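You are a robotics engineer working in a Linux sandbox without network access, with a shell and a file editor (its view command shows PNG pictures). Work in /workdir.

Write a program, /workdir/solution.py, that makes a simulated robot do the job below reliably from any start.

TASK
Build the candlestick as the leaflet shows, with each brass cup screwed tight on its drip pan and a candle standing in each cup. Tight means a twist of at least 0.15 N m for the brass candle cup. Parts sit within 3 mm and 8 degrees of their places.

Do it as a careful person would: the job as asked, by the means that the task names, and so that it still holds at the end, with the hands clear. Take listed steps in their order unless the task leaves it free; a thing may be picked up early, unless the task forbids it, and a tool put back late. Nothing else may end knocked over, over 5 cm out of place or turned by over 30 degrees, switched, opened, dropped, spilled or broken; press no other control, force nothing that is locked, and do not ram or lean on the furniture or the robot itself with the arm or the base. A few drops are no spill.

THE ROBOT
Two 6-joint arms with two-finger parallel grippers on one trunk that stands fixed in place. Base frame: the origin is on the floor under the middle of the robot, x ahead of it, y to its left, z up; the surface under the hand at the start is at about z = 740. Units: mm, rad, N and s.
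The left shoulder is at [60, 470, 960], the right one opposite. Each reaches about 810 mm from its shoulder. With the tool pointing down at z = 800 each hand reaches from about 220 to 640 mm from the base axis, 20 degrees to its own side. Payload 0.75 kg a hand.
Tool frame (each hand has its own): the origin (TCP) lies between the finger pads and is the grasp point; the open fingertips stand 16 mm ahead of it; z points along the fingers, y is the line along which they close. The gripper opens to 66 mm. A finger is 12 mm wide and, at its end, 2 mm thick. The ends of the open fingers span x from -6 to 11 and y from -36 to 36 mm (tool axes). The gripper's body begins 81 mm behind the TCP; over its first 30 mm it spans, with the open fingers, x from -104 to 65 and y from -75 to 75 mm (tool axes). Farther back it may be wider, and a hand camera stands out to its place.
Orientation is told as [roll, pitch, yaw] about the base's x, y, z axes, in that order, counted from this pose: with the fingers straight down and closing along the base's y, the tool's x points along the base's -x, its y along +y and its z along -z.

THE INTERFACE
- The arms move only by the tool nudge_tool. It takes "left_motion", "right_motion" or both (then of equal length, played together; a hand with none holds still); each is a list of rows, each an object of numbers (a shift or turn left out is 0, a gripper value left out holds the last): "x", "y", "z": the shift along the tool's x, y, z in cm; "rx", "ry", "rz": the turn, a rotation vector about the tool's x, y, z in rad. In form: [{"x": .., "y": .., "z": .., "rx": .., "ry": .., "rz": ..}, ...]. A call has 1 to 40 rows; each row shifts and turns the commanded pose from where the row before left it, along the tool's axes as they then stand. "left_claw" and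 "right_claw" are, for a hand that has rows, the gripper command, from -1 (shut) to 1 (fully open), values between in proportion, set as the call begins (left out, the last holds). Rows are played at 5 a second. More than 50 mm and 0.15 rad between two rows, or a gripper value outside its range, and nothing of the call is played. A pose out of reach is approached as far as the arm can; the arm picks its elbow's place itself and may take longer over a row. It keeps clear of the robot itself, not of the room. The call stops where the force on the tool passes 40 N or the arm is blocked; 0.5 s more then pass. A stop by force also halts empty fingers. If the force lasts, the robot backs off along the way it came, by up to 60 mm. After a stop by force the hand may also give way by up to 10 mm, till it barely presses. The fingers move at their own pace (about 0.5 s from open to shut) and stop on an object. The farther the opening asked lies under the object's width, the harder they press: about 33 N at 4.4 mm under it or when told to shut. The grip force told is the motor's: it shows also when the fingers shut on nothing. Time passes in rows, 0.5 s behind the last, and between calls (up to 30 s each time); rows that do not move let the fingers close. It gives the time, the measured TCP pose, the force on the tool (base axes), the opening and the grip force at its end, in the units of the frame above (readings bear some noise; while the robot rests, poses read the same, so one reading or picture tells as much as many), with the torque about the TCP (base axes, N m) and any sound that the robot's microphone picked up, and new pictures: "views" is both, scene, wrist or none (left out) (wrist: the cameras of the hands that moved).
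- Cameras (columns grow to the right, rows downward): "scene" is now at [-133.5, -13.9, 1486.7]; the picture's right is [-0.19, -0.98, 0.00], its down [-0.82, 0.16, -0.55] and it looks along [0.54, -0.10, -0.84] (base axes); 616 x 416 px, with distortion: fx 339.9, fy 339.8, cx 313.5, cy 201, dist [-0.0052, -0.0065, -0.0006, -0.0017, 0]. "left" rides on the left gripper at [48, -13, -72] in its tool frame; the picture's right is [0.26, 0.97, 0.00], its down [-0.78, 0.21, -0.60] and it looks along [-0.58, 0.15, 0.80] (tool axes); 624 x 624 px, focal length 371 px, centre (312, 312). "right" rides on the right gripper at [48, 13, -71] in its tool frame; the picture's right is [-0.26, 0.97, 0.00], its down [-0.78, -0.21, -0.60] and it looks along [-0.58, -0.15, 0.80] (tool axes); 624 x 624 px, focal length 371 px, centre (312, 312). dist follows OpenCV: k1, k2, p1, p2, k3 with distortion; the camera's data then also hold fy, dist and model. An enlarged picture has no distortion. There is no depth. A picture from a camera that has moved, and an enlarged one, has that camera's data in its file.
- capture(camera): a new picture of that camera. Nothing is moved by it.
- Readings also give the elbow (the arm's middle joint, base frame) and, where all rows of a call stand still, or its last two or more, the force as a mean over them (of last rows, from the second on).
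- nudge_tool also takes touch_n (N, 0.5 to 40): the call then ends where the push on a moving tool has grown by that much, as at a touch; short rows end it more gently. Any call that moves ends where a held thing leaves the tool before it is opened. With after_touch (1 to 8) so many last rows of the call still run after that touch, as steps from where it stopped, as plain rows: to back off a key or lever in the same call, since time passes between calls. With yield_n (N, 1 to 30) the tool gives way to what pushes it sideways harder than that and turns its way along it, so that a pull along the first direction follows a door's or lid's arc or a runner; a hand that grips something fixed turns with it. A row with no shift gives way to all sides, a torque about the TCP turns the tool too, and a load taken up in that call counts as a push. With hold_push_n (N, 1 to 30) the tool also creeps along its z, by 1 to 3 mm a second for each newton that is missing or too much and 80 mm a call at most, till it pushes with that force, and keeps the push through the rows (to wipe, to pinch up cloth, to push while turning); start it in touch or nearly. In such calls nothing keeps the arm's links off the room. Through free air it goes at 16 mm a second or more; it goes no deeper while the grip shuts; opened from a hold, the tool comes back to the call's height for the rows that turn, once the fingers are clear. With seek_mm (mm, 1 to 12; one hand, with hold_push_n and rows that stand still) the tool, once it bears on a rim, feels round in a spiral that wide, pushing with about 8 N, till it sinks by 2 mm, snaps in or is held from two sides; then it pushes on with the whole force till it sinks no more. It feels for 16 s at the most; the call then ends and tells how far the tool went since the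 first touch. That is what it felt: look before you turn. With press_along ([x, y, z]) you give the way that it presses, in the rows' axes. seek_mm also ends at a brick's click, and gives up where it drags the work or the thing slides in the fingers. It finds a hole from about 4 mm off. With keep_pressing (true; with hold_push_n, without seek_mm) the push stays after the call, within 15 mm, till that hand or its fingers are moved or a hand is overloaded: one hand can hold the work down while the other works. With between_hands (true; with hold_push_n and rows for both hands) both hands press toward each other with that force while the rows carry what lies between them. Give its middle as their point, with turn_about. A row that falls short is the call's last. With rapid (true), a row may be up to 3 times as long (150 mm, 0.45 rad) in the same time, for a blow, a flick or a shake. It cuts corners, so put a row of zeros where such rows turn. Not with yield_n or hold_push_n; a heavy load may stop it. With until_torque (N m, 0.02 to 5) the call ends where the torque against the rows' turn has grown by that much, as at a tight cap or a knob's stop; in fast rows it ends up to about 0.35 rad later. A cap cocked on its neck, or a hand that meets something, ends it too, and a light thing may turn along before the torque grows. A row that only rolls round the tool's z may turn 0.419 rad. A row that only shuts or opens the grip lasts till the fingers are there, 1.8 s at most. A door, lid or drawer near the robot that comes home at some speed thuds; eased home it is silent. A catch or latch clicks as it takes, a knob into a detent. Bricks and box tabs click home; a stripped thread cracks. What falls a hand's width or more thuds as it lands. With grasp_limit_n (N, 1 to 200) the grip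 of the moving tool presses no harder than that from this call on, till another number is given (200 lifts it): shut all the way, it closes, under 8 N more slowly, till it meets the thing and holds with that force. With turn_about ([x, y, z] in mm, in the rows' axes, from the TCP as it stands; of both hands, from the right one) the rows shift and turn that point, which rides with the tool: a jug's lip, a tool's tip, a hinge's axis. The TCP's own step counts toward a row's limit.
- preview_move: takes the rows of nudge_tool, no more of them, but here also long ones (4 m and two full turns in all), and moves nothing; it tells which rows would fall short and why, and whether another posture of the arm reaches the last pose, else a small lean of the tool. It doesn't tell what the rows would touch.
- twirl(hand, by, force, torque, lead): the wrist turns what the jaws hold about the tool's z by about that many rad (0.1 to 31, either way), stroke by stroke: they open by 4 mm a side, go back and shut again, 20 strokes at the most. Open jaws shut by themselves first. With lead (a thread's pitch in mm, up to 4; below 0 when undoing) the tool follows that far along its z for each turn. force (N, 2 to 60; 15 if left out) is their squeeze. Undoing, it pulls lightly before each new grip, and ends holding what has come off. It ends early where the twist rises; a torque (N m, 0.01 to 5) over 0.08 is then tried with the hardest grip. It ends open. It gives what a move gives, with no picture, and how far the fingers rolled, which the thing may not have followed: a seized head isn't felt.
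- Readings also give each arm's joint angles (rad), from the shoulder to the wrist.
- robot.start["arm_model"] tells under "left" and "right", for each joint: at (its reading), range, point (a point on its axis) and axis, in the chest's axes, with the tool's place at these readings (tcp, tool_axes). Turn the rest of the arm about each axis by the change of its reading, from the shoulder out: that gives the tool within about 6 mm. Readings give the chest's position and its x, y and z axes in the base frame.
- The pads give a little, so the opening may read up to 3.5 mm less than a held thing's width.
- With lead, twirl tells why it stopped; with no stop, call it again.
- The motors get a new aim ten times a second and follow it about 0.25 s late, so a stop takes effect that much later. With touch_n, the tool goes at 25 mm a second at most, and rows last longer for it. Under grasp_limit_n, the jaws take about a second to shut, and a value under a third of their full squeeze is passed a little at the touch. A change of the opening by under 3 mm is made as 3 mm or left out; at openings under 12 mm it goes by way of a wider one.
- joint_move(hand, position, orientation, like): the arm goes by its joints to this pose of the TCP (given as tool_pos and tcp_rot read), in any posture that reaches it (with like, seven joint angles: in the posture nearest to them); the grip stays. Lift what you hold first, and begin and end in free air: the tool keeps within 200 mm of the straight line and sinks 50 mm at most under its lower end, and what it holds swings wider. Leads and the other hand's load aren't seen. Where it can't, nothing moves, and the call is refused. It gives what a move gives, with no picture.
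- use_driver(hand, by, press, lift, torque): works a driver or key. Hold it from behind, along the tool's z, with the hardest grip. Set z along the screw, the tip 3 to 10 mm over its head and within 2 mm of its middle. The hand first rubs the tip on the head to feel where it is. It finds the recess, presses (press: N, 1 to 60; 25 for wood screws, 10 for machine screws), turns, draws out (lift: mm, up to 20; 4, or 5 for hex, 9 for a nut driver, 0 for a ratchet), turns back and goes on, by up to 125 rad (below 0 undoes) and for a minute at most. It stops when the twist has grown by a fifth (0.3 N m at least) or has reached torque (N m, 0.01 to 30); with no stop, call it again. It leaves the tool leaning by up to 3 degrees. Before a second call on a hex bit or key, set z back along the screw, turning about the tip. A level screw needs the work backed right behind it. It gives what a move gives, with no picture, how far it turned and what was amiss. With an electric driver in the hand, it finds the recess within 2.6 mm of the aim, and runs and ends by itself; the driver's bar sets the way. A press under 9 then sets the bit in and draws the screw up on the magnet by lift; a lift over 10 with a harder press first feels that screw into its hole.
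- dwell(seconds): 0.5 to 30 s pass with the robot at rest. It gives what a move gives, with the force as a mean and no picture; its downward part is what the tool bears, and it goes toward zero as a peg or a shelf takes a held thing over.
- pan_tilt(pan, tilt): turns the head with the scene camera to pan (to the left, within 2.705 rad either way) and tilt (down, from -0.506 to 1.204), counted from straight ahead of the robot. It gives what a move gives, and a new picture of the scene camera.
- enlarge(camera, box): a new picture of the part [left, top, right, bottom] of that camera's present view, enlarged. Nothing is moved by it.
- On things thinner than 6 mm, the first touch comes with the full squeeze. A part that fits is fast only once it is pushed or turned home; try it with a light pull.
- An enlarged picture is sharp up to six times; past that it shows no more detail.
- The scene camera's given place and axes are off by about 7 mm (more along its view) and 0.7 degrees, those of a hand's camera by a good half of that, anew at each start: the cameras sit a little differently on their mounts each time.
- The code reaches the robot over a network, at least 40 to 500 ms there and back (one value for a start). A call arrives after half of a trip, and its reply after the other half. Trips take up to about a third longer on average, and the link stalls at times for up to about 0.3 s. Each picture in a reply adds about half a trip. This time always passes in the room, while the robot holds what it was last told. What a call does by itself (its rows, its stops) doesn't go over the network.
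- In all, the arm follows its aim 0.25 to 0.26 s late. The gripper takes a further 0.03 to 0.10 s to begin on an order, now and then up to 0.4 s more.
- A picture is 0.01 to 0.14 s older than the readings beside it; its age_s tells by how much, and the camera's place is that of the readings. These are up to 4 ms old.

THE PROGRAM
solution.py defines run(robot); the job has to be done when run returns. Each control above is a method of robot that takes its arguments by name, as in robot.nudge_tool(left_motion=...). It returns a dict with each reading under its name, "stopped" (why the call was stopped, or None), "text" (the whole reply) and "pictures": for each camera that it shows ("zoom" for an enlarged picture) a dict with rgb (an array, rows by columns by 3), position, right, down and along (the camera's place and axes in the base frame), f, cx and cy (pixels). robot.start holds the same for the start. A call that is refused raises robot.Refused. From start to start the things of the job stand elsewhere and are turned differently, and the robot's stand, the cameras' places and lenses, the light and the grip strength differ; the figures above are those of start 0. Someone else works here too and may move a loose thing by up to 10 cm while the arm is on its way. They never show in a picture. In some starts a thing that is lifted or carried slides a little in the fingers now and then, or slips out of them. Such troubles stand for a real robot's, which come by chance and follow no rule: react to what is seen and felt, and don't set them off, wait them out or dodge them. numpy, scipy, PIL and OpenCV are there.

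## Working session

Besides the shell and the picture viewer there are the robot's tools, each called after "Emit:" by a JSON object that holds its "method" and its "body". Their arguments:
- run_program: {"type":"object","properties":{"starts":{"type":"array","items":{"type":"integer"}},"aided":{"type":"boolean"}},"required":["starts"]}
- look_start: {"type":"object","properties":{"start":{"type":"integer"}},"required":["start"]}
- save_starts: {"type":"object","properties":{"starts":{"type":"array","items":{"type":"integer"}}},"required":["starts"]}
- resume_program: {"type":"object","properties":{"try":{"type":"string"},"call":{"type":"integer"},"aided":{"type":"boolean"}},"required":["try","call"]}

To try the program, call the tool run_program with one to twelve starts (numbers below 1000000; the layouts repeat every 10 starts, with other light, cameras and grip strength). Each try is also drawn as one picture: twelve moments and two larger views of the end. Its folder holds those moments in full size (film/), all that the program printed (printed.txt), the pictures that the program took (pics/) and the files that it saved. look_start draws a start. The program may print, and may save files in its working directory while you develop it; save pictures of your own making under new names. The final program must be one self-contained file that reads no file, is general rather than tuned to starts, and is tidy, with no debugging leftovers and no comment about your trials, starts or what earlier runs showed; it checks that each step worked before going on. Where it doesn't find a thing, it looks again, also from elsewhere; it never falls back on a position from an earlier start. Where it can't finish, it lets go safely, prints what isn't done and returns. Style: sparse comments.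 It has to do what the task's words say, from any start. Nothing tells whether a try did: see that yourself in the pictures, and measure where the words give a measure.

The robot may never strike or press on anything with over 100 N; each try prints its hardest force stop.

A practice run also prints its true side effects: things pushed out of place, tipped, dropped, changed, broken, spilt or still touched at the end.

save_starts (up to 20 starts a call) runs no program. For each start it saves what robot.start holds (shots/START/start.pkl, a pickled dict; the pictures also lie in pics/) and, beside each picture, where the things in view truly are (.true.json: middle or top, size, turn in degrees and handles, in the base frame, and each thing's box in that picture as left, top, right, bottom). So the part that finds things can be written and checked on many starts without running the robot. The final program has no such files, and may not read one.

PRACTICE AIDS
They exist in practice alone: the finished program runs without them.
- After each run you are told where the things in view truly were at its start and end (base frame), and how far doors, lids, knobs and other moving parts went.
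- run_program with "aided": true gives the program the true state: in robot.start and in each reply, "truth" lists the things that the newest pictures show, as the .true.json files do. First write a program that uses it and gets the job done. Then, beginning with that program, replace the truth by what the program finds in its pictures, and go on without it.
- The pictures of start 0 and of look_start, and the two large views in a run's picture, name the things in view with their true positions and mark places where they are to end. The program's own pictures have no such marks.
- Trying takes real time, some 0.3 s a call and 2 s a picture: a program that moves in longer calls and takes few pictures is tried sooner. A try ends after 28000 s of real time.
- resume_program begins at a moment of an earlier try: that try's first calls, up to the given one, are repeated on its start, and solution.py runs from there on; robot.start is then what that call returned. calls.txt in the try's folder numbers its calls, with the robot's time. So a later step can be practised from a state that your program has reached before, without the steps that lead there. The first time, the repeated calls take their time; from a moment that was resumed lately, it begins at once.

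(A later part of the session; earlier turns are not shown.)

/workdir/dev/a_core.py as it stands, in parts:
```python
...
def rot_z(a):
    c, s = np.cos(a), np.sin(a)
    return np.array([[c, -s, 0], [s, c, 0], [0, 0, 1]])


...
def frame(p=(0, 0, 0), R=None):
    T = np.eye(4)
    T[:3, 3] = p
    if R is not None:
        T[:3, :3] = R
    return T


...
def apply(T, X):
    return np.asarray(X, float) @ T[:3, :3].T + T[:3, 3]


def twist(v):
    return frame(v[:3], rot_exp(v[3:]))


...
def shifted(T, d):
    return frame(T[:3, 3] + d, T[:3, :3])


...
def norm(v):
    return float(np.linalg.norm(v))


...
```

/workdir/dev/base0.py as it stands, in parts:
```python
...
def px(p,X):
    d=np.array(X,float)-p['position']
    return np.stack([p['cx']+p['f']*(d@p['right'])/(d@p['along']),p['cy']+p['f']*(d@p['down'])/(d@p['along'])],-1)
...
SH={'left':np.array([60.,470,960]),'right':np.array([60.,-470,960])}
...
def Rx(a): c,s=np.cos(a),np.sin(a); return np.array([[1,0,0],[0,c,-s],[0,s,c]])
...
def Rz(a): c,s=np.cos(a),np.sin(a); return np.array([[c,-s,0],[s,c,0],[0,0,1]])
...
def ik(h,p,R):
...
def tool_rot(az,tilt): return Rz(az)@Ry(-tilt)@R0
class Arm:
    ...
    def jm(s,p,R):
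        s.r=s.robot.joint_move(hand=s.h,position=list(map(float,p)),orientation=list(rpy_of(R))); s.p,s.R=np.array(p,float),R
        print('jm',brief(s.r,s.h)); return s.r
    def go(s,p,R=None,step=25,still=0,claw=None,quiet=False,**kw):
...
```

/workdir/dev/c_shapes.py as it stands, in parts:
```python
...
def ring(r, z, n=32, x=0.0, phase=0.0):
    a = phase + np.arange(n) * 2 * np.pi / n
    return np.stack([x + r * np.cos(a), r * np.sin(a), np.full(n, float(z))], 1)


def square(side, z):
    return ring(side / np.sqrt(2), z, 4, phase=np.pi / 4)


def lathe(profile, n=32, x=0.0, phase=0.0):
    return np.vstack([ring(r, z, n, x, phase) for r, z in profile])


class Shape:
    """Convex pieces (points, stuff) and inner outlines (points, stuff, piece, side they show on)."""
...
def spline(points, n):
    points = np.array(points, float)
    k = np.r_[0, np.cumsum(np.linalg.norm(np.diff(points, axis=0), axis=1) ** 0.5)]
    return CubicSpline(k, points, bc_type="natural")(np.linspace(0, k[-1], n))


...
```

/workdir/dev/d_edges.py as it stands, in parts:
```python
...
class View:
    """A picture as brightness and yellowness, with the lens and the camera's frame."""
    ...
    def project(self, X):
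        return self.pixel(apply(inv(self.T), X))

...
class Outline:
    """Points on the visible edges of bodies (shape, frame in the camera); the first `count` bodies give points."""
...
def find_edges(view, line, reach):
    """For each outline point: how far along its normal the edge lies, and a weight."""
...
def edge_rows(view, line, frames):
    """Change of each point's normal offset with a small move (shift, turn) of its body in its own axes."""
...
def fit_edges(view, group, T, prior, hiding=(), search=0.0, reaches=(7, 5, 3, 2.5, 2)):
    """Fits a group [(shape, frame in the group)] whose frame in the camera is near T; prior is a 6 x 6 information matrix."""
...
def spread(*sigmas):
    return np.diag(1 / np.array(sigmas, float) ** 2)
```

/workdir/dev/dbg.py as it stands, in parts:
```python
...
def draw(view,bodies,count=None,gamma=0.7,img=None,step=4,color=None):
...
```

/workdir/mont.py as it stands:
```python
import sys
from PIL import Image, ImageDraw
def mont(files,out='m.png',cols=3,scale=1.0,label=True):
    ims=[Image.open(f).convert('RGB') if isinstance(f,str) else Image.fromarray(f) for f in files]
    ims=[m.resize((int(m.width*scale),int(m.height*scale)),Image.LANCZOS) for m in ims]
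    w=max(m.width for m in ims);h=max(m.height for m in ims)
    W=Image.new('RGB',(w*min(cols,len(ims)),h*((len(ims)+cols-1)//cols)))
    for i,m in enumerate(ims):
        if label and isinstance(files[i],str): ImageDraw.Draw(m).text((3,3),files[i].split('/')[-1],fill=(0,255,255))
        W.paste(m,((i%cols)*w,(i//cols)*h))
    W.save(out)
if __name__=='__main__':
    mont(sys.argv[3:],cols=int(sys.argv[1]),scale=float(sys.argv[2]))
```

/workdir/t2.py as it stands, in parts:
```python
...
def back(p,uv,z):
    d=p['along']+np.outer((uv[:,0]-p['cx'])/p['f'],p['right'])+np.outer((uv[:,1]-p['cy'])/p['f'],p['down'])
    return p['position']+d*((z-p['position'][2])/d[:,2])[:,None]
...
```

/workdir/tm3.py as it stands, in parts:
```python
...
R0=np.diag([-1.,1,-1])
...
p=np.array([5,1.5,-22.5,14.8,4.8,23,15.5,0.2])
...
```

```bash
cd /workdir
cat dev/base0.py > solution.py && cat >> solution.py <<'E'
import builtins
LOG=open('log.txt','w')
def print(*a): builtins.print(*a,file=LOG,flush=True)
def run(robot):
    A={h:Arm(robot,h) for h in('left','right')}
    A['left'].jm([280,500,1060],R0);A['right'].jm([280,-500,1060],R0)
    r=robot.pan_tilt(pan=0,tilt=0.88); T=r['truth']
    def near(n,P): return min((t for t in T if n in t['name']),key=lambda t:np.hypot(t['centre'][0]-P[0],t['centre'][1]-P[1]))
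    out=[]
    def look(h,name,Xf,size,tilts,dist=190,daz=0,zmin=880):
        for tilt in tilts:
            X=Xf()
            az=np.arctan2(X[1]-SH[h][1],X[0]-60)+daz
            R=tool_rot(az,tilt); s=1 if h=='right' else -1
            d=R@np.array([-0.25,-0.07*s,1]); d/=np.linalg.norm(d)
            P=X-d*dist-R@np.array([48,13*s,-72.])
            P[2]=max(P[2],zmin)
            if ik(h,P,R) is None: print('no',name); continue
            a=A[h]
            try:
                a.jm(a.p+[0,0,max(0,980-a.p[2])],a.R); a.jm([P[0],P[1],max(P[2],980)],R); a.jm(P+[0,0,10],R)
            except robot.Refused as e: print(name,e); continue
            r=a.go(a.p,views='both'); p=r['pictures'][h]
            T[:]=[t for t in T if 'foot' not in t['name']]+[t for t in r['truth'] if 'foot' in t['name']]
            X=Xf()
            c=px(p,X); w=size*371/np.linalg.norm(X-p['position'])/2+35
            if min(c)<0 or max(c)>620: print("out of view",name,c); continue
            z=robot.enlarge(camera=h,box=[int(max(0,c[0]-w)),int(max(0,c[1]-w)),int(min(623,c[0]+w)),int(min(623,c[1]+w))])['pictures']['zoom']
            out.append((name,X,h,r,z)); pickle.dump(out,open("close.pkl","wb"))
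    C=lambda n,P,d=(0,0,0): lambda:np.array(near(n,P)['centre'])+d
    look('right','foot',C('foot',(0,0),(0,0,65)),30,[1.3,0.7],190,zmin=915)
    look('right','foot2',C('foot',(0,0),(0,0,-10)),190,[1.2],330,zmin=900)
    look('right','long',C('long',(0,0)),260,[0.5],330,daz=-0.7)
    A['right'].jm([280,-500,1060],R0)
    look('left','pan',C('pan',(512,287)),52,[1.1],230)
    look('left','short',C('short',(0,0)),190,[1.0,0.5],260)
    look('left','shub',C('short',(0,0),(0,0,10)),40,[0.9],200)
    look('left','send',C('short',(0,0),(25,77,15)),40,[0.9],200)
    look('left','cup',C('cup',(0,0)),36,[0.9],190,daz=0.5)
    look('left','cup',C('cup',(0,0)),36,[0.9],190,daz=-0.5)
    a=A['left']; g=[]
    r=robot.pan_tilt(pan=0,tilt=0.6)
    for R in(Rx(-1.2)@R0,Rx(-1.2)@R0@Rz(1.57),Rx(-1.2)@R0@Rz(-1.57),Rz(1.57)@R0):
        try: a.jm([400,0,1080],R)
        except robot.Refused as e: print(e); continue
        r=a.go(a.p,views='scene',claw=-0.2,still=3); c=px(r['pictures']['scene'],a.p-R[:,2]*90)
        g.append((r,robot.enlarge(camera='scene',box=[int(c[0]-135),int(c[1]-90),int(c[0]+135),int(c[1]+90)])['pictures']['zoom']))
    pickle.dump(g,open('grip.pkl','wb'))
E
```

```text
(no output)
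```

Emit:
{"method": "run_program", "body": {"starts": [4], "aided": true}}

```text
start 4: the program ran to its end; ended at 78 s after 70 calls; force stops 0; side effects: none; picture: runs/009_start4/film.png
truly, at the start (base frame, mm): candlestick foot middle [487.0, -15.0, 819.0], turned -88.0 degrees; iron ball middle [376.0, -31.0, 760.0], turned 141.0 degrees; long candle arm middle [307.0, -26.0, 769.0], turned -88.0 degrees; brass spacer middle [467.0, -115.0, 757.0], turned 50.0 degrees; short candle arm middle [628.0, 161.0, 767.0], turned 72.0 degrees; drip pan middle [608.0, 334.0, 745.0], turned 48.0 degrees; beeswax candle middle [501.0, 83.0, 779.0], turned -56.0 degrees; drip pan middle [537.0, 190.0, 745.0], turned -22.0 degrees; beeswax candle middle [714.0, -303.0, 779.0], turned 37.0 degrees; drip pan middle [512.0, 287.0, 745.0], turned -112.0 degrees; beeswax candle middle [600.0, -63.0, 779.0], turned 20.0 degrees; drip pan middle [289.0, 168.0, 745.0], turned -140.0 degrees; beeswax candle middle [390.0, -296.0, 779.0], turned 152.0 degrees; drip pan middle [381.0, 299.0, 745.0], turned -38.0 degrees; beeswax candle middle [287.0, -277.0, 779.0], turned -40.0 degrees; brass candle cup middle [373.0, 117.0, 753.0], turned -45.0 degrees
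truly, at the end (base frame, mm): candlestick foot middle [487.0, -15.0, 819.0], turned -88.0 degrees; iron ball middle [376.0, -31.0, 760.0], turned 141.0 degrees; long candle arm middle [307.0, -26.0, 769.0], turned -88.0 degrees; brass spacer middle [467.0, -115.0, 757.0], turned 50.0 degrees; short candle arm middle [628.0, 161.0, 767.0], turned 72.0 degrees; drip pan middle [608.0, 334.0, 745.0], turned 48.0 degrees; beeswax candle middle [501.0, 83.0, 779.0], turned -56.0 degrees; drip pan middle [537.0, 190.0, 745.0], turned -22.0 degrees; beeswax candle middle [714.0, -303.0, 779.0], turned 37.0 degrees; drip pan middle [512.0, 287.0, 745.0], turned -112.0 degrees; beeswax candle middle [600.0, -63.0, 779.0], turned 20.0 degrees; drip pan middle [289.0, 168.0, 745.0], turned -140.0 degrees; beeswax candle middle [390.0, -296.0, 779.0], turned 152.0 degrees; drip pan middle [381.0, 299.0, 745.0], turned -38.0 degrees; beeswax candle middle [287.0, -277.0, 779.0], turned -40.0 degrees; brass candle cup middle [373.0, 117.0, 753.0], turned -45.0 degrees
```

```bash
cd /workdir && cat > t7.py <<'E'
import pickle,sys,numpy as np
from mont import mont
close=pickle.load(open('runs/009_start4/close.pkl','rb'))
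g=lambda a:(255*(a/255.)**0.6).astype(np.uint8)
print([(i,c[0]) for i,c in enumerate(close)])
mont([g(c[4]['rgb']) for c in close],cols=4,scale=0.75)
mont([g(z['rgb']) for r,z in pickle.load(open('runs/009_start4/grip.pkl','rb'))],out='m2.png',cols=2)
E
python3 t7.py; grep -v '^jm\|^go' runs/009_start4/log.txt
```

```text
[(0, 'foot'), (1, 'foot'), (2, 'foot2'), (3, 'long'), (4, 'pan'), (5, 'short'), (6, 'short'), (7, 'shub'), (8, 'send'), (9, 'cup'), (10, 'cup')]
it found no way there; nothing moved
```

View /workdir/m.png

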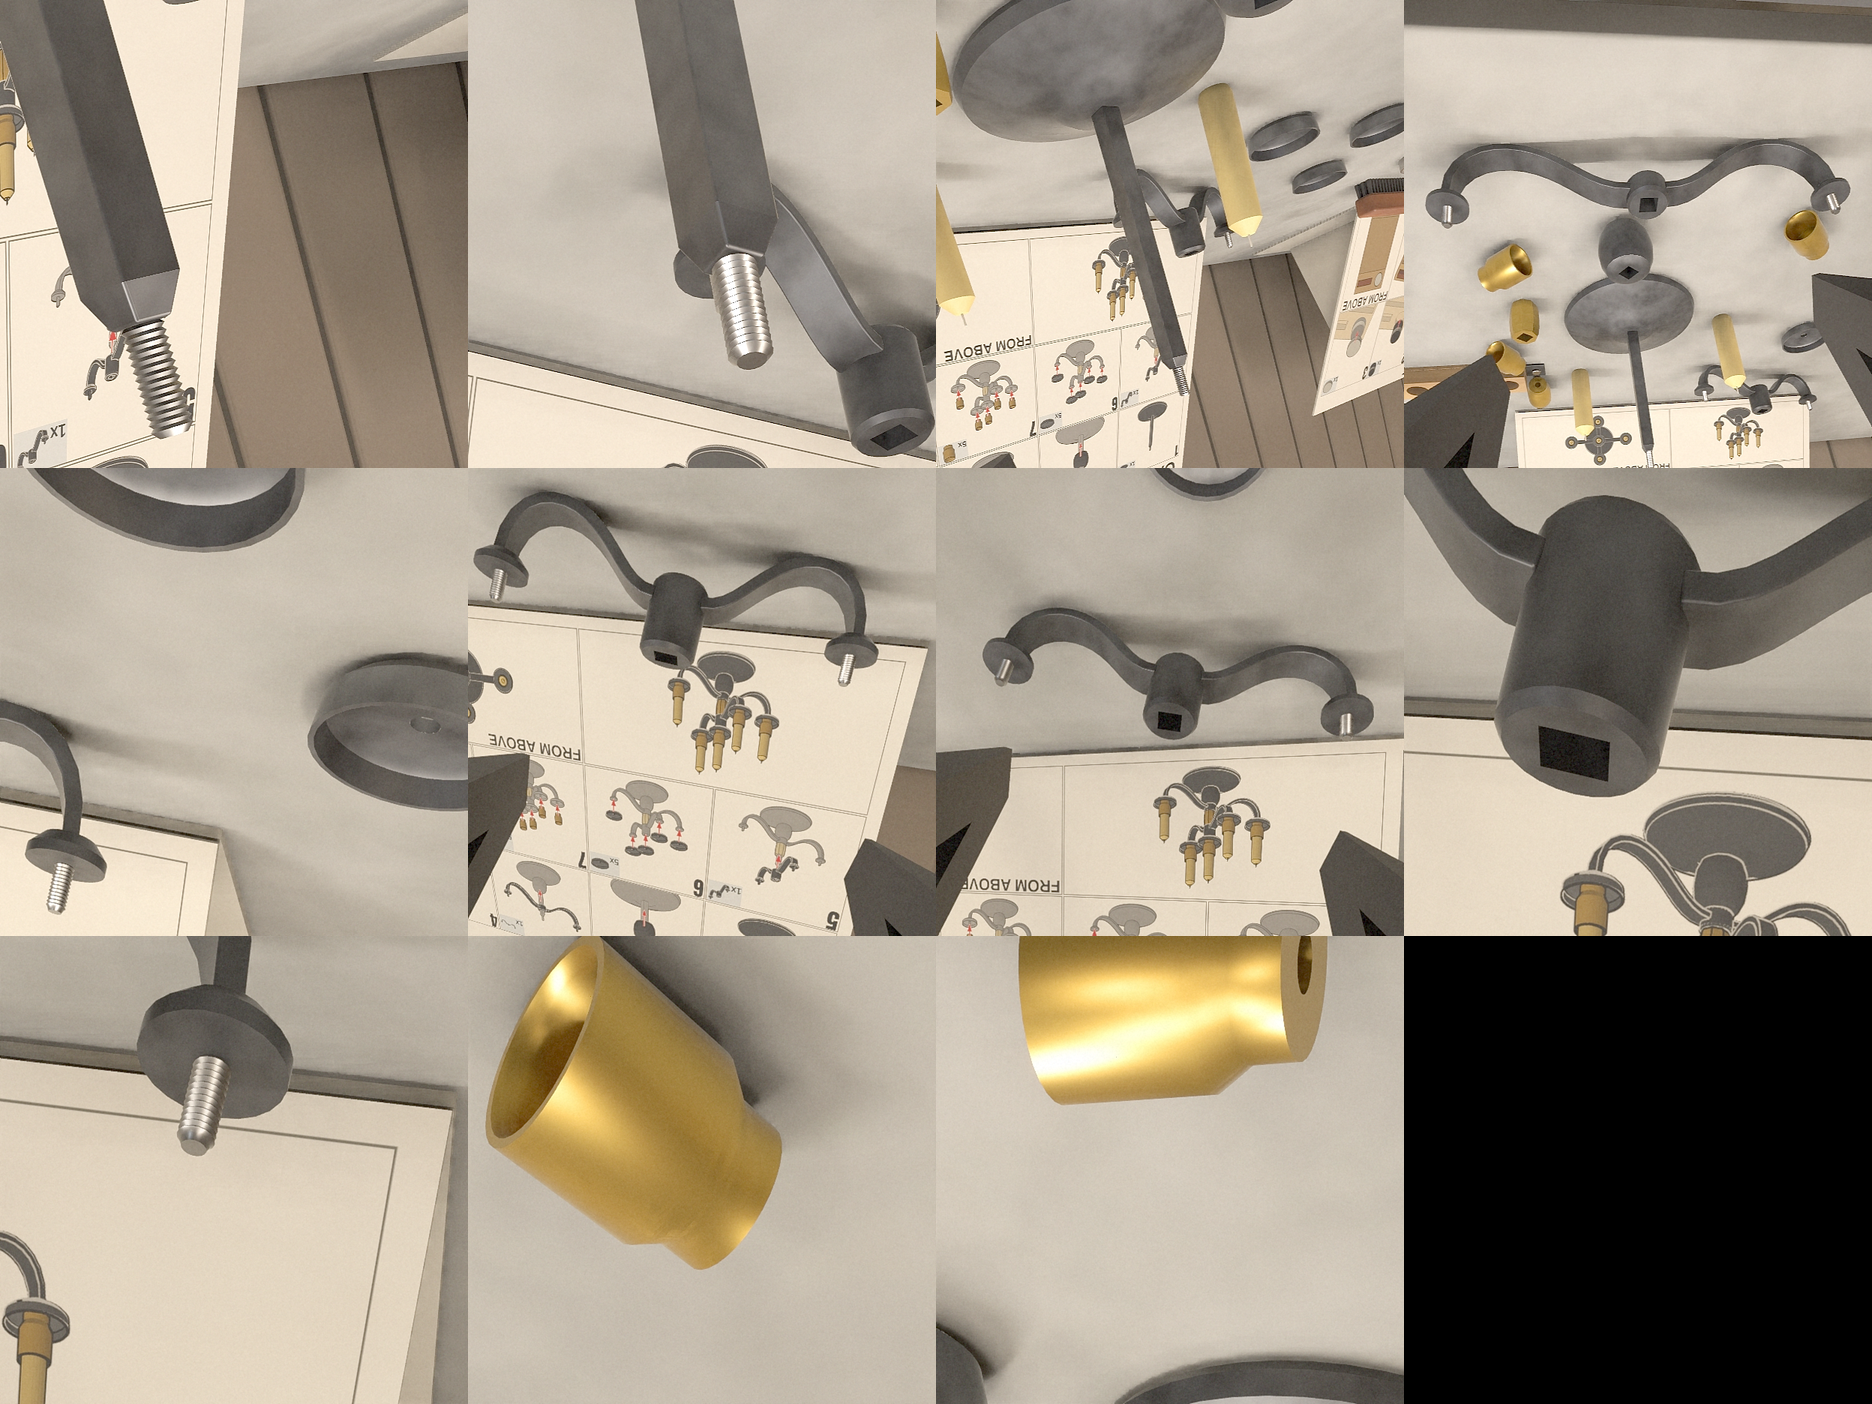

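View /workdir/m2.png

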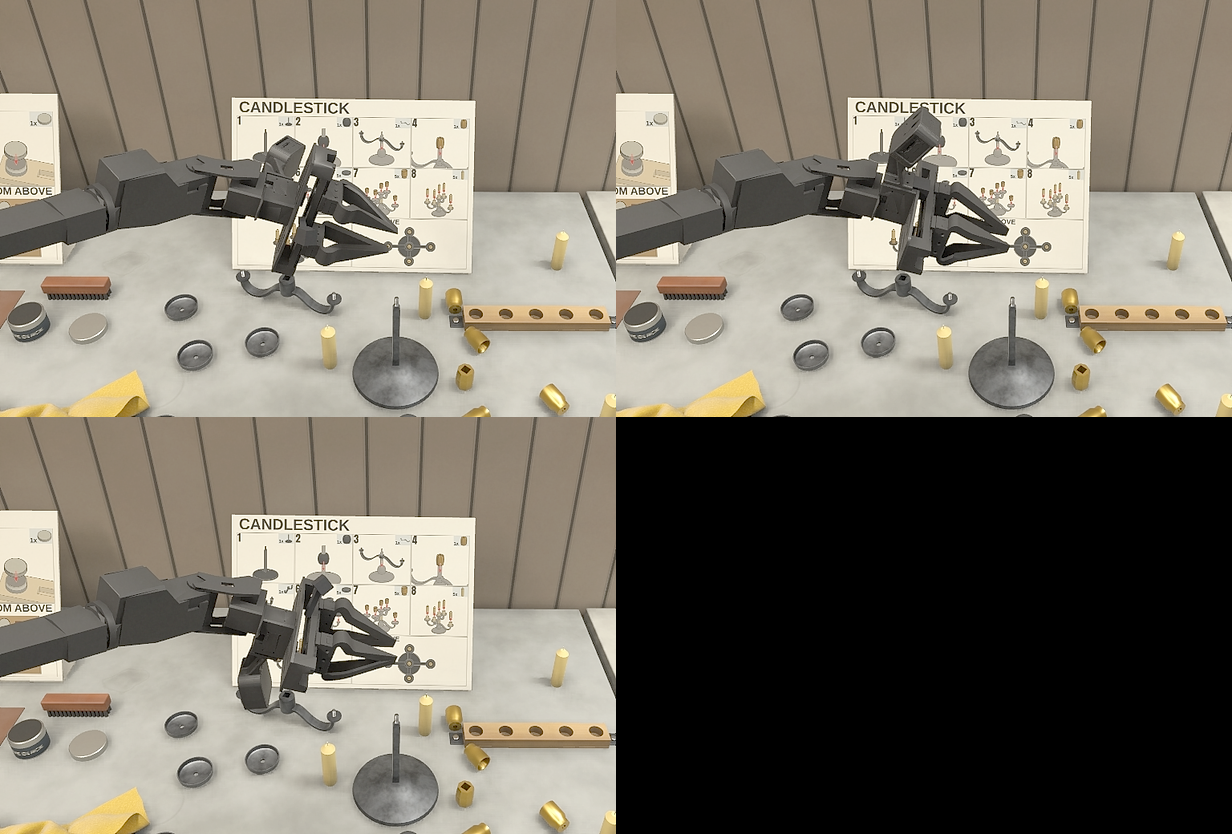

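```bash
cd /workdir && cat > t7.py <<'E'
for f in('a_core','c_shapes','d_edges','dbg'): exec(open(f'/workdir/dev/{f}.py').read())
R0=np.diag([-1.,1,-1])
def tool(r,h): return frame(r[h+'_tool_pos'],Rotation.from_euler('xyz',r[h+'_tcp_rot']).as_matrix()@R0)
B=[(-28,28,-75,75,-101,-78),(-104,-45,-28,28,-135,-85),(25,65,-35,10,-100,-68),(-40,40,-42,42,-165,-101),(-25,25,-30,30,-235,-165)]
ims=[]
for r,z in pickle.load(open('runs/009_start4/grip.pkl','rb')):
    v=View.of(z); T=tool(r,'left'); k=3
    im=cv2.resize((255*(v.rgb/255.)**.5).astype(np.uint8),None,fx=k,fy=k,interpolation=cv2.INTER_CUBIC)
    for b,c in zip(B,[(255,0,0),(0,255,0),(0,200,255),(255,255,0),(255,0,255)]):
        P=np.array([[x,y,z] for x in b[:2] for y in b[2:4] for z in b[4:]]); u=(v.project(apply(T,P))+.5)*k
        for i in range(8):
            for j in(1,2,4):
                if i&j==0: cv2.line(im,tuple(map(int,u[i])),tuple(map(int,u[i+j])),c,1)
    for s in(13,-13): cv2.circle(im,tuple(map(int,(v.project(apply(T,[0,s,16]))+.5)*k)),4,(255,0,0),-1)
    ims.append(im[250:900,450:1250])
mont(ims,cols=2)
E
python3 t7.py
```

```text
(no output)
```

View /workdir/m.png

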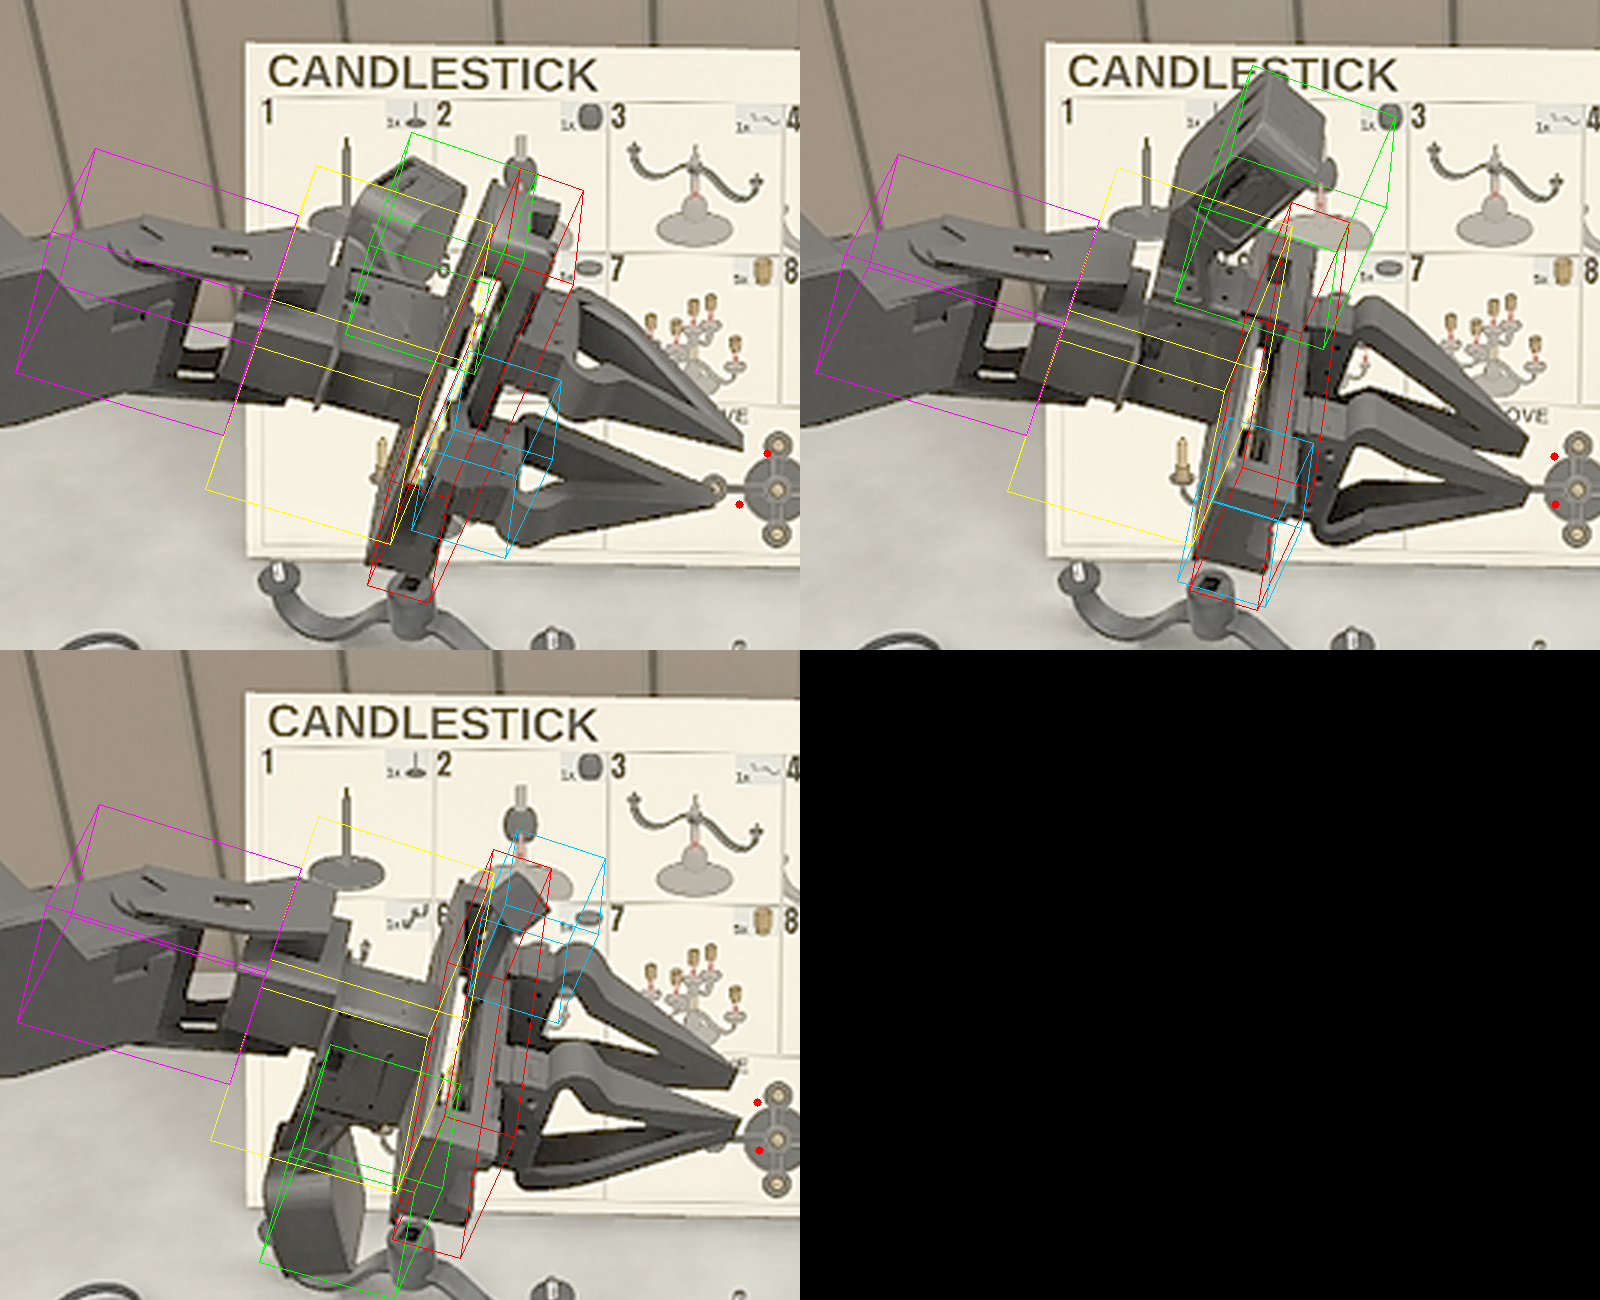

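```bash
cd /workdir
cat > gm.py <<'E'
for f in('a_core','c_shapes','d_edges','dbg'): exec(open(f'/workdir/dev/{f}.py').read())
R0=np.diag([-1.,1,-1])
def tool(r,h): return frame(r[h+'_tool_pos'],Rotation.from_euler('xyz',r[h+'_tcp_rot']).as_matrix()@R0)
def sect(x0,x1,y0,y1,z,x2=None): return [[x0,y0,z],[x1,y0,z],[x1 if x2 is None else x2,y1,z],[x0,y1,z]]
def blades(w):
    b=np.array(sect(-5,5,-.05,1.5,16)+sect(-23.7,14.8,4.9,23.5,-38,16.3))
    return Shape([(b*[1,s,1]+[0,s*w/2,0],BLACK) for s in(1,-1)])
def roots(w):
    b=np.array(sect(-23,15,4.5,24,-36)+sect(-24.5,18,4.5,27,-40)+sect(-26.5,21,4.5,30,-47)+sect(-29,21,5,31,-54)+sect(-31,17,5,32,-60))
    c=np.array(sect(-31,17,5,32,-60)+sect(-31,15,5,32,-78))
    return Shape([(x*[1,s,1]+[0,s*w/2,0],BLACK) for s in(1,-1) for x in(b,c)])
def finger_fit(v,w,T0):
    best=None
    for dz in(-10,-3,4,11):
        T=shifted(T0,[0,0,dz])
        f=fit_edges(v,[(blades(w),np.eye(4))],T,spread(8,8,8,.005,.005,.005),hiding=[(roots(w),T)],search=40,reaches=(16,10,6,4,3,2))
        if best is None or f.share>best.share: best=f
    return best
def arm(hub0,hub1,reach,seat,top,path,c):
    pieces=[(lathe([(c['rh']-c['ch0'],hub0),(c['rh'],hub0+c['ch0']),(c['rh'],hub1-c['ch']),(c['rh']-c['ch'],hub1)],24),IRON)]
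    loops=[(square(c['hole'],hub1),LINE,0,1)]
    line=spline(path,13); along=np.gradient(line,axis=0,edge_order=2)
    across=along[:,::-1]*[-1,1]/np.linalg.norm(along,axis=1)[:,None]
    for s in(1,-1):
        cuts=[[[s*q[0],y,q[1]] for q in(p+n*c['thick']/2,p-n*c['thick']/2) for y in(-c['width']/2,c['width']/2)] for p,n in zip(line,across)]
        pieces+=[(np.array(a+b),IRON) for a,b in zip(cuts,cuts[1:])]
        pieces+=[(lathe([(c['rp0'],seat-c['plate0']),(c['rp'],seat-c['plate']),(c['rp'],seat)],24,s*reach),IRON),(lathe([(c['rs'],seat),(c['rs'],top-1),(c['rs']-.8,top)],12,s*reach),STEEL)]
    return Shape(pieces,loops)
P0=dict(rh=12.8,ch0=1,ch=1.5,hole=10.8,thick=4.5,width=15.5,rp0=8,plate0=6,rp=12.2,plate=3,rs=2.8,
 Lh0=31,Lh1=47,Lreach=117.5,Lseat=44,Ltop=57.3,Lz0=38.7,Lz1=35.9,Lz2=21.7,Lz3=8,Lz4=3,Lx5=104,Lx6=114.2,Lx7=117.4,
 Sh0=20,Sh1=52,Sreach=81.5,Sseat=40,Stop=53,Sz0=28,Sz1=25,Sz2=13,Sz3=4.5,Sz4=3,Sx5=73,Sx6=79.5,Sx7=81.5,
 Fr=64,Fh=5,Fz1=13,Fz2=20,Fr3=12,Fz3=22,Fs=10,Ft=137,Ft2=142,Fs2=6,Ftop=157.5,
 B0=13.7,B1=16.8,B2=18.9,B3=19.9,B4=20.4,B5=19.4,B6=16.2,B7=37.25,B8=7.7,B9=40,Bhole=10.7,
 A0=11.1,A1=12.7,A2=13.2,A3=13.5,A4=13.5,Ah=34,Ahole=10.9,
 P0=24.5,P1=25.85,Ph=11,Pin=24.3,Phole=3.5,Pfloor=3,
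 C0=9.5,C1=10.5,C2=68,C3=3.5,C4=74,C5=79,C6=10.5,
 U0=10.2,U1=6.7,U2=13.1,U3=11.7,U4=13.3,U5=12,Uh=34)
def shapes(c):
    S={}
    S['long']=arm(c['Lh0'],c['Lh1'],c['Lreach'],c['Lseat'],c['Ltop'],[(10,c['Lz0']),(25,c['Lz1']),(45,c['Lz2']),(65,c['Lz3']),(85,c['Lz4']),(c['Lx5'],9),(c['Lx6'],22),(c['Lx7'],39)],c)
    S['short']=arm(c['Sh0'],c['Sh1'],c['Sreach'],c['Sseat'],c['Stop'],[(10,c['Sz0']),(20,c['Sz1']),(34,c['Sz2']),(47,c['Sz3']),(60,c['Sz4']),(c['Sx5'],9),(c['Sx6'],21),(c['Sx7'],35)],c)
    S['foot']=Shape([(lathe([(c['Fr'],0),(c['Fr'],c['Fh']),(45,c['Fz1']),(25,c['Fz2']),(c['Fr3'],c['Fz3'])],48),IRON),(np.vstack([square(c['Fs'],c['Fz3']),square(c['Fs'],c['Ft']),square(c['Fs2'],c['Ft2'])]),IRON),(lathe([(c['rs'],c['Ft2']),(c['rs'],c['Ftop']-1),(c['rs']-.8,c['Ftop'])],12),STEEL)])
    S['ball']=Shape([(lathe([(c['B0'],0),(c['B1'],5),(c['B2'],10),(c['B3'],15),(c['B4'],20),(c['B3'],25),(c['B5'],30),(c['B6'],c['B7']),(c['B8'],c['B9'])]),IRON)],[(square(c['Bhole'],c['B9']),LINE,0,1)])
    h=c['Ah']; S['spacer']=Shape([(lathe([(c['A%d'%min(i,8-i)],h*i/8) for i in range(9)],8),BRASS)],[(square(c['Ahole'],h),LINE,0,1)])
    S['pan']=Shape([(lathe([(c['P0'],0),(c['P1'],c['Ph'])]),IRON)],[(ring(c['Pin'],c['Ph']),LINE,0,1),(ring(c['Phole'],c['Pfloor'],12),LINE,0,1)])
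    S['beeswax']=Shape([(lathe([(c['C0'],0),(c['C6'],4),(c['C1'],c['C2']),(c['C3'],c['C4'])],24),WAX),(lathe([(0.7,c['C4']),(0.7,c['C5'])],6),STEEL)],[(ring(c['C1'],c['C2'],24),LINE,0,1)])
    S['cup']=Shape([(lathe([(c['U0'],0),(c['U0'],c['U1'])],24),BRASS),(lathe([(c['U0'],c['U1']),(c['U2'],c['U3']),(c['U4'],c['Uh'])],24),BRASS)],[(ring(c['U5'],c['Uh'],24),LINE,1,1)])
    return S
def world(truth):
    W=[]
    for t in truth:
        k=[k for k in('long','short','foot','ball','spacer','pan','beeswax') if k in t['name']]
        if k and t['tilt']<5 and t['foot_top_z'][0]<742: W.append((k[0],frame(list(t['centre'][:2])+[740],rot_z(np.radians(t['yaw'])))))
    return W
def groups():
    G=[]
    for s in range(10):
        d=pickle.load(open(f'runs/006_start{s}/survey.pkl','rb'))
        G.append(dict(tag=('scene',s),views=[View.of(t) for t in d['tiles'][1:]],W=world(d['truth']),hid=[]))
    for s in(0,1,3,5,7):
        cal=pickle.load(open(f'runs/006_start{s}/cal.pkl','rb')); W=G[s]['W']
        for h in HANDS:
            rs=[r for hh,r in cal if hh==h]
            fs=[finger_fit(View.of(r['pictures'][h]),r[h+'_gripper_width'],inv(View.of(r['pictures'][h]).T)@tool(r,h)) for r in rs[:4]]
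            f=max(fs,key=lambda f:f.share)
            for r in rs:
                Wr=world(r['truth']); Wr+=[w for w in W if not any(w[0]==u[0] and (w[0] not in('pan','beeswax') or norm(w[1][:3,3]-u[1][:3,3])<20) for u in Wr)]
                G.append(dict(tag=('cal',s,h),views=[View.of(r['pictures'][h])],W=Wr,hid=[(blades(66),f.T),(roots(66),f.T)],mount=f.T,q=r[h+'_joint angles'],tool=tool(r,h)))
    for name,s in(('007_start6',6),('009_start4',4)):
        for n,X,h,r,z in pickle.load(open(f'runs/{name}/close.pkl','rb')):
            v=View.of(r['pictures'][h]); f=finger_fit(v,66,inv(v.T)@tool(r,h))
            G.append(dict(tag=('close',s,h,n),views=[v,View.of(z)],W=world(r['truth']),hid=[(blades(66),f.T),(roots(66),f.T)],mount=f.T,q=r[h+'_joint angles'],tool=tool(r,h)))
    return G
if __name__=='__main__':
    G=groups(); S=shapes(P0)
    for g in G:
        v=g['views'][1 if g['tag'][0]=='scene' else 0]; T=inv(v.T); mid=frame(v.T[:3,3]+v.T[:3,2]*(700 if g['tag'][0]=='scene' else 60))
        grp=[(S[k],inv(mid)@F) for k,F in g['W']]; best=None
        for roll in((0,) if g['tag'][0]=='scene' else (-.05,0,.05)):
            f=fit_edges(v,grp,frame(R=rot_z(roll))@T@mid,spread(10,10,10,.04,.04,.04),hiding=g['hid'],search=50,reaches=(14,10,7,5,4,3,2))
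            if best is None or f.count>best.count: best=f
        g['T']=best.T@inv(mid); g['share']=best.share; g['count']=best.count
        for v in g['views']: v._layers=None
    print([(g['tag'],round(g['share'],2),g['count']) for g in G if g['share']<0.5])
    pickle.dump(G,open('G.pkl','wb'))
E
time python3 gm.py
```

```text
Traceback (most recent call last):
  File "/workdir/gm.py", line 75, in <module>
    G=groups(); S=shapes(P0)
  File "/workdir/gm.py", line 64, in groups
    fs=[finger_fit(View.of(r['pictures'][h]),r[h+'_gripper_width'],inv(View.of(r['pictures'][h]).T)@tool(r,h)) for r in rs[:4]]
                                             ~^^^^^^^^^^^^^^^^^^^^
KeyError: 'left_gripper_width'

real	0m0.722s
user	0m0.713s
sys	0m0.149s
```

```bash
cd /workdir && python3 - <<'E'
import pickle
c=pickle.load(open('runs/006_start0/cal.pkl','rb')); print(c[0][1].keys(), c[0][1]['pictures']['left'].keys())
E
grep -n "cal" runs/006_start0/solution.py
```

```text
dict_keys(['stopped', 'text', 'taken', 'truth', 'pictures']) dict_keys(['position', 'right', 'down', 'along', 'f', 'cx', 'cy', 'age_s', 'rgb'])
72:    cal=[]
87:            r=robot.capture(camera=h); cal.append((h,r))
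89:    pickle.dump(cal,open('cal.pkl','wb'))
```

```bash
cd /workdir && python3 - <<'E'
import pickle
c=pickle.load(open('runs/006_start0/cal.pkl','rb')); print(c[0][1]['text'], c[0][1]['taken'])
E
sed -n 70,90p runs/006_start0/solution.py
```

```text
taken 
    key=int(ft[0]+ft[1]); rng=np.random.default_rng(key)
    if ft[0]<530: return
    cal=[]
    for h in A:
        s=1 if h=='left' else -1
        for k in range(12):
            while 1:
                T=np.array([rng.uniform(350,620),s*rng.uniform(-50,330),760])
                az=np.arctan2(T[1]-SH[h][1],T[0]-60)
                R=tool_rot(az+rng.uniform(-.5,.5),rng.uniform(-0.2,0.7))@Rz(rng.uniform(-1.8,1.8)*(k%2))
                look=R@np.array([-0.33,0,0.94])
                P=T-look*rng.uniform(200,300)
                q=ik(h,P,R)
                if q is not None and P[2]>965 and 0.3<q[5]<2.1 and abs(q[4])<1.2 and abs(q[6])<2.5 and q[3]>0.4 and P[0]>230: break
            try: A[h].jm(P,R)
            except robot.Refused as e: print(e); continue
            robot.dwell(seconds=0.5)
            r=robot.capture(camera=h); cal.append((h,r))
        A[h].jm([280,s*500,1060],R0)
    pickle.dump(cal,open('cal.pkl','wb'))
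    print('real',time.time()-t0)
```

```bash
cd /workdir && python3 - <<'E'
s=open('gm.py').read()
s=s.replace("            fs=[finger_fit","""            r0=pickle.load(open(f'shots/{s}/start.pkl','rb')); M=inv(View.of(r0['pictures'][h]).T)@tool(r0,h)
            for r in rs:
                T=View.of(r['pictures'][h]).T@M; r[h+'_tool_pos']=T[:3,3]; r[h+'_tcp_rot']=Rotation.from_matrix(T[:3,:3]@R0).as_euler('xyz'); r[h+'_gripper_width']=66; r[h+'_joint angles']=None
            fs=[finger_fit""")
open('gm.py','w').write(s)
E
time python3 gm.py
```

```text
[(('cal', 1, 'right'), 0.47, 52), (('cal', 5, 'left'), 0.41, 181), (('cal', 5, 'left'), 0.22, 95), (('close', 4, 'left', 'short'), 0.47, 97), (('close', 4, 'left', 'shub'), 0.42, 78)]
real	0m56.710s
user	0m52.049s
sys	0m2.134s
```

```bash
cd /workdir && cat > gm2.py <<'E'
from gm import *
import gm
G=pickle.load(open('G.pkl','rb')) if False else None
import __main__
for k,v in vars(gm).items():
    if not k.startswith('__'): setattr(__main__,k,v)
G=[g for g in pickle.load(open('G.pkl','rb')) if g['share']>0.4]
c=dict(P0); keys=list(c); FIX=dict(Fr=1e5,Lreach=1e3,Sreach=1e3,Ftop=1e3,Ph=1e3,B9=1e3,Ah=1e3,C5=1e3)
for it,reach in enumerate((7,6,5,4,4,3,3,2,2,2)):
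    S=shapes(c); dS={}
    for j,k in enumerate(keys):
        S2=shapes({**c,k:c[k]+.01})
        for n in S:
            d=(S2[n].V-S[n].V)/.01
            if np.abs(d).max()>0: dS.setdefault(n,[]).append((j,d))
    HP=np.zeros((len(keys),)*2); vP=np.zeros(len(keys)); back=[]; res=[]
    for g in G:
        rows=[];b=[]; close=g['tag'][0]=='close'; nW=len(g['W']); nx=6+4*nW
        g.setdefault('D',np.zeros((nW,4)))
        for v in g['views']:
            Fs=[F@twist(np.r_[d[:3],0,0,d[3]]) for (k,F),d in zip(g['W'],g['D'])]
            Ts=[g['T']@F for F in Fs]
            rr=reach*(2 if close and v.f>1000 and it<7 else 1)
            L=Outline(v,[(S[k],T) for (k,_),T in zip(g['W'],Ts)]+g['hid'],nW,4)
            if not len(L.uv): continue
            off,w=find_edges(v,L,rr); J=edge_rows(v,L,Ts); M=np.zeros((len(off),nx+len(keys)))
            for i,(k,_) in enumerate(g['W']):
                m=L.body==i
                if not m.any(): continue
                gw=J[m,:3]@Fs[i][:3,:3].T; X=apply(Fs[i],L.X[m])-[500,0,760]
                M[m,:6]=np.c_[gw,np.cross(X,gw)]; M[m,6+4*i:10+4*i]=J[m][:,[0,1,2,5]]
                for j,d in dS[k]: M[m,nx+j]=(J[m,:3]*(d[L.a[m]]*(1-L.mix[m])+d[L.b[m]]*L.mix[m])).sum(1)
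            ww=np.sqrt(w)/(1+(off/(rr*.4))**2)*.7; rows.append(M*ww[:,None]); b.append(off*ww); res+=list(np.abs(off[w>.5])); v._layers=None
        A=np.vstack(rows); b=np.concatenate(b); H=A.T@A; u=A.T@b
        pw=np.tile(1/np.array([.35,.35,.05,.006])**2,nW); H[range(6,nx),range(6,nx)]+=pw; u[6:nx]-=pw*g['D'].ravel(); H[range(6),range(6)]+=[1e-3]*3+[10]*3
        K=np.linalg.solve(H[:nx,:nx],np.c_[H[:nx,nx:],u[:nx]]); HP+=H[nx:,nx:]-H[nx:,:nx]@K[:,:-1]; vP+=u[nx:]-H[nx:,:nx]@K[:,-1]; back.append(K); g['H']=H[:6,:6]-H[:6,6:nx]@np.linalg.solve(H[6:nx,6:nx],H[6:nx,:6])
    lam=np.array([FIX.get(k,0)*0 for k in keys]); x=np.linalg.solve(HP+np.diag(lam+3.),vP)
    for g,K in zip(G,back):
        y=K[:,-1]-K[:,:-1]@x; O=frame([500,0,760]); g['T']=g['T']@O@twist(y[:6])@inv(O); g['D']+=y[6:].reshape(-1,4)
    for k,d in zip(keys,x): c[k]+=d
    print(it,np.median(res),np.mean(np.array(res)<1),flush=True)
print({k:round(float(v),2) for k,v in c.items()})
pickle.dump((c,G),open('G2.pkl','wb'))
S=shapes(c); ims=[]
for g in G:
    if g['tag'][0]=='close':
        ims.append(draw(g['views'][1],[(S[k],g['T']@F@twist(np.r_[d[:3],0,0,d[3]])) for (k,F),d in zip(g['W'],g['D'])]+g['hid'],len(g['W']),step=7))
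mont([ims[i] for i in(1,3,4,6,10,12,17,18,19,21,22,24)],cols=4,scale=.75)
E
time python3 gm2.py
```

```text
0 0.6875934600830078 0.6306229747018668
1 0.32258908450603485 0.8096392244119517
2 0.25973790884017944 0.8599190767574894
3 0.2411341890692711 0.8818872257700598
4 0.22993198037147522 0.8854781463345969
5 0.22434835135936737 0.8968514681356446
6 0.22126391530036926 0.8963770899460203
7 0.2135629802942276 0.9140235265135185
8 0.21063318103551865 0.9116616103640538
9 0.20776617527008057 0.9107894655972466
{'rh': 12.88, 'ch0': 2.12, 'ch': 1.69, 'hole': 10.79, 'thick': 4.34, 'width': 15.72, 'rp0': 11.61, 'plate0': 3.09, 'rp': 11.97, 'plate': 3.01, 'rs': 2.7, 'Lh0': 29.63, 'Lh1': 45.97, 'Lreach': 117.93, 'Lseat': 43.88, 'Ltop': 56.87, 'Lz0': 37.94, 'Lz1': 35.37, 'Lz2': 20.87, 'Lz3': 6.98, 'Lz4': 1.91, 'Lx5': 106.13, 'Lx6': 114.98, 'Lx7': 117.92, 'Sh0': 21.71, 'Sh1': 54.06, 'Sreach': 81.86, 'Sseat': 36.74, 'Stop': 53.22, 'Sz0': 30.24, 'Sz1': 27.68, 'Sz2': 14.37, 'Sz3': 4.74, 'Sz4': 1.15, 'Sx5': 76.24, 'Sx6': 80.88, 'Sx7': 83.3, 'Fr': 62.93, 'Fh': 6.12, 'Fz1': 13.73, 'Fz2': 19.86, 'Fr3': 12.0, 'Fz3': 22.0, 'Fs': 9.59, 'Ft': 137.48, 'Ft2': 142.44, 'Fs2': 5.64, 'Ftop': 156.84, 'B0': 14.52, 'B1': 17.21, 'B2': 19.13, 'B3': 20.13, 'B4': 20.68, 'B5': 19.49, 'B6': 16.26, 'B7': 36.97, 'B8': 7.67, 'B9': 39.52, 'Bhole': 10.74, 'A0': 10.93, 'A1': 12.43, 'A2': 13.06, 'A3': 13.22, 'A4': 13.38, 'Ah': 33.69, 'Ahole': 10.78, 'P0': 24.74, 'P1': 25.13, 'Ph': 10.6, 'Pin': 25.1, 'Phole': 3.8, 'Pfloor': 2.22, 'C0': 9.43, 'C1': 10.39, 'C2': 71.49, 'C3': 4.16, 'C4': 78.43, 'C5': 78.58, 'C6': 10.28, 'U0': 10.2, 'U1': 6.7, 'U2': 13.1, 'U3': 11.7, 'U4': 13.3, 'U5': 12.0, 'Uh': 34.0}
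real	0m55.633s
user	1m36.351s
sys	0m2.735s
```

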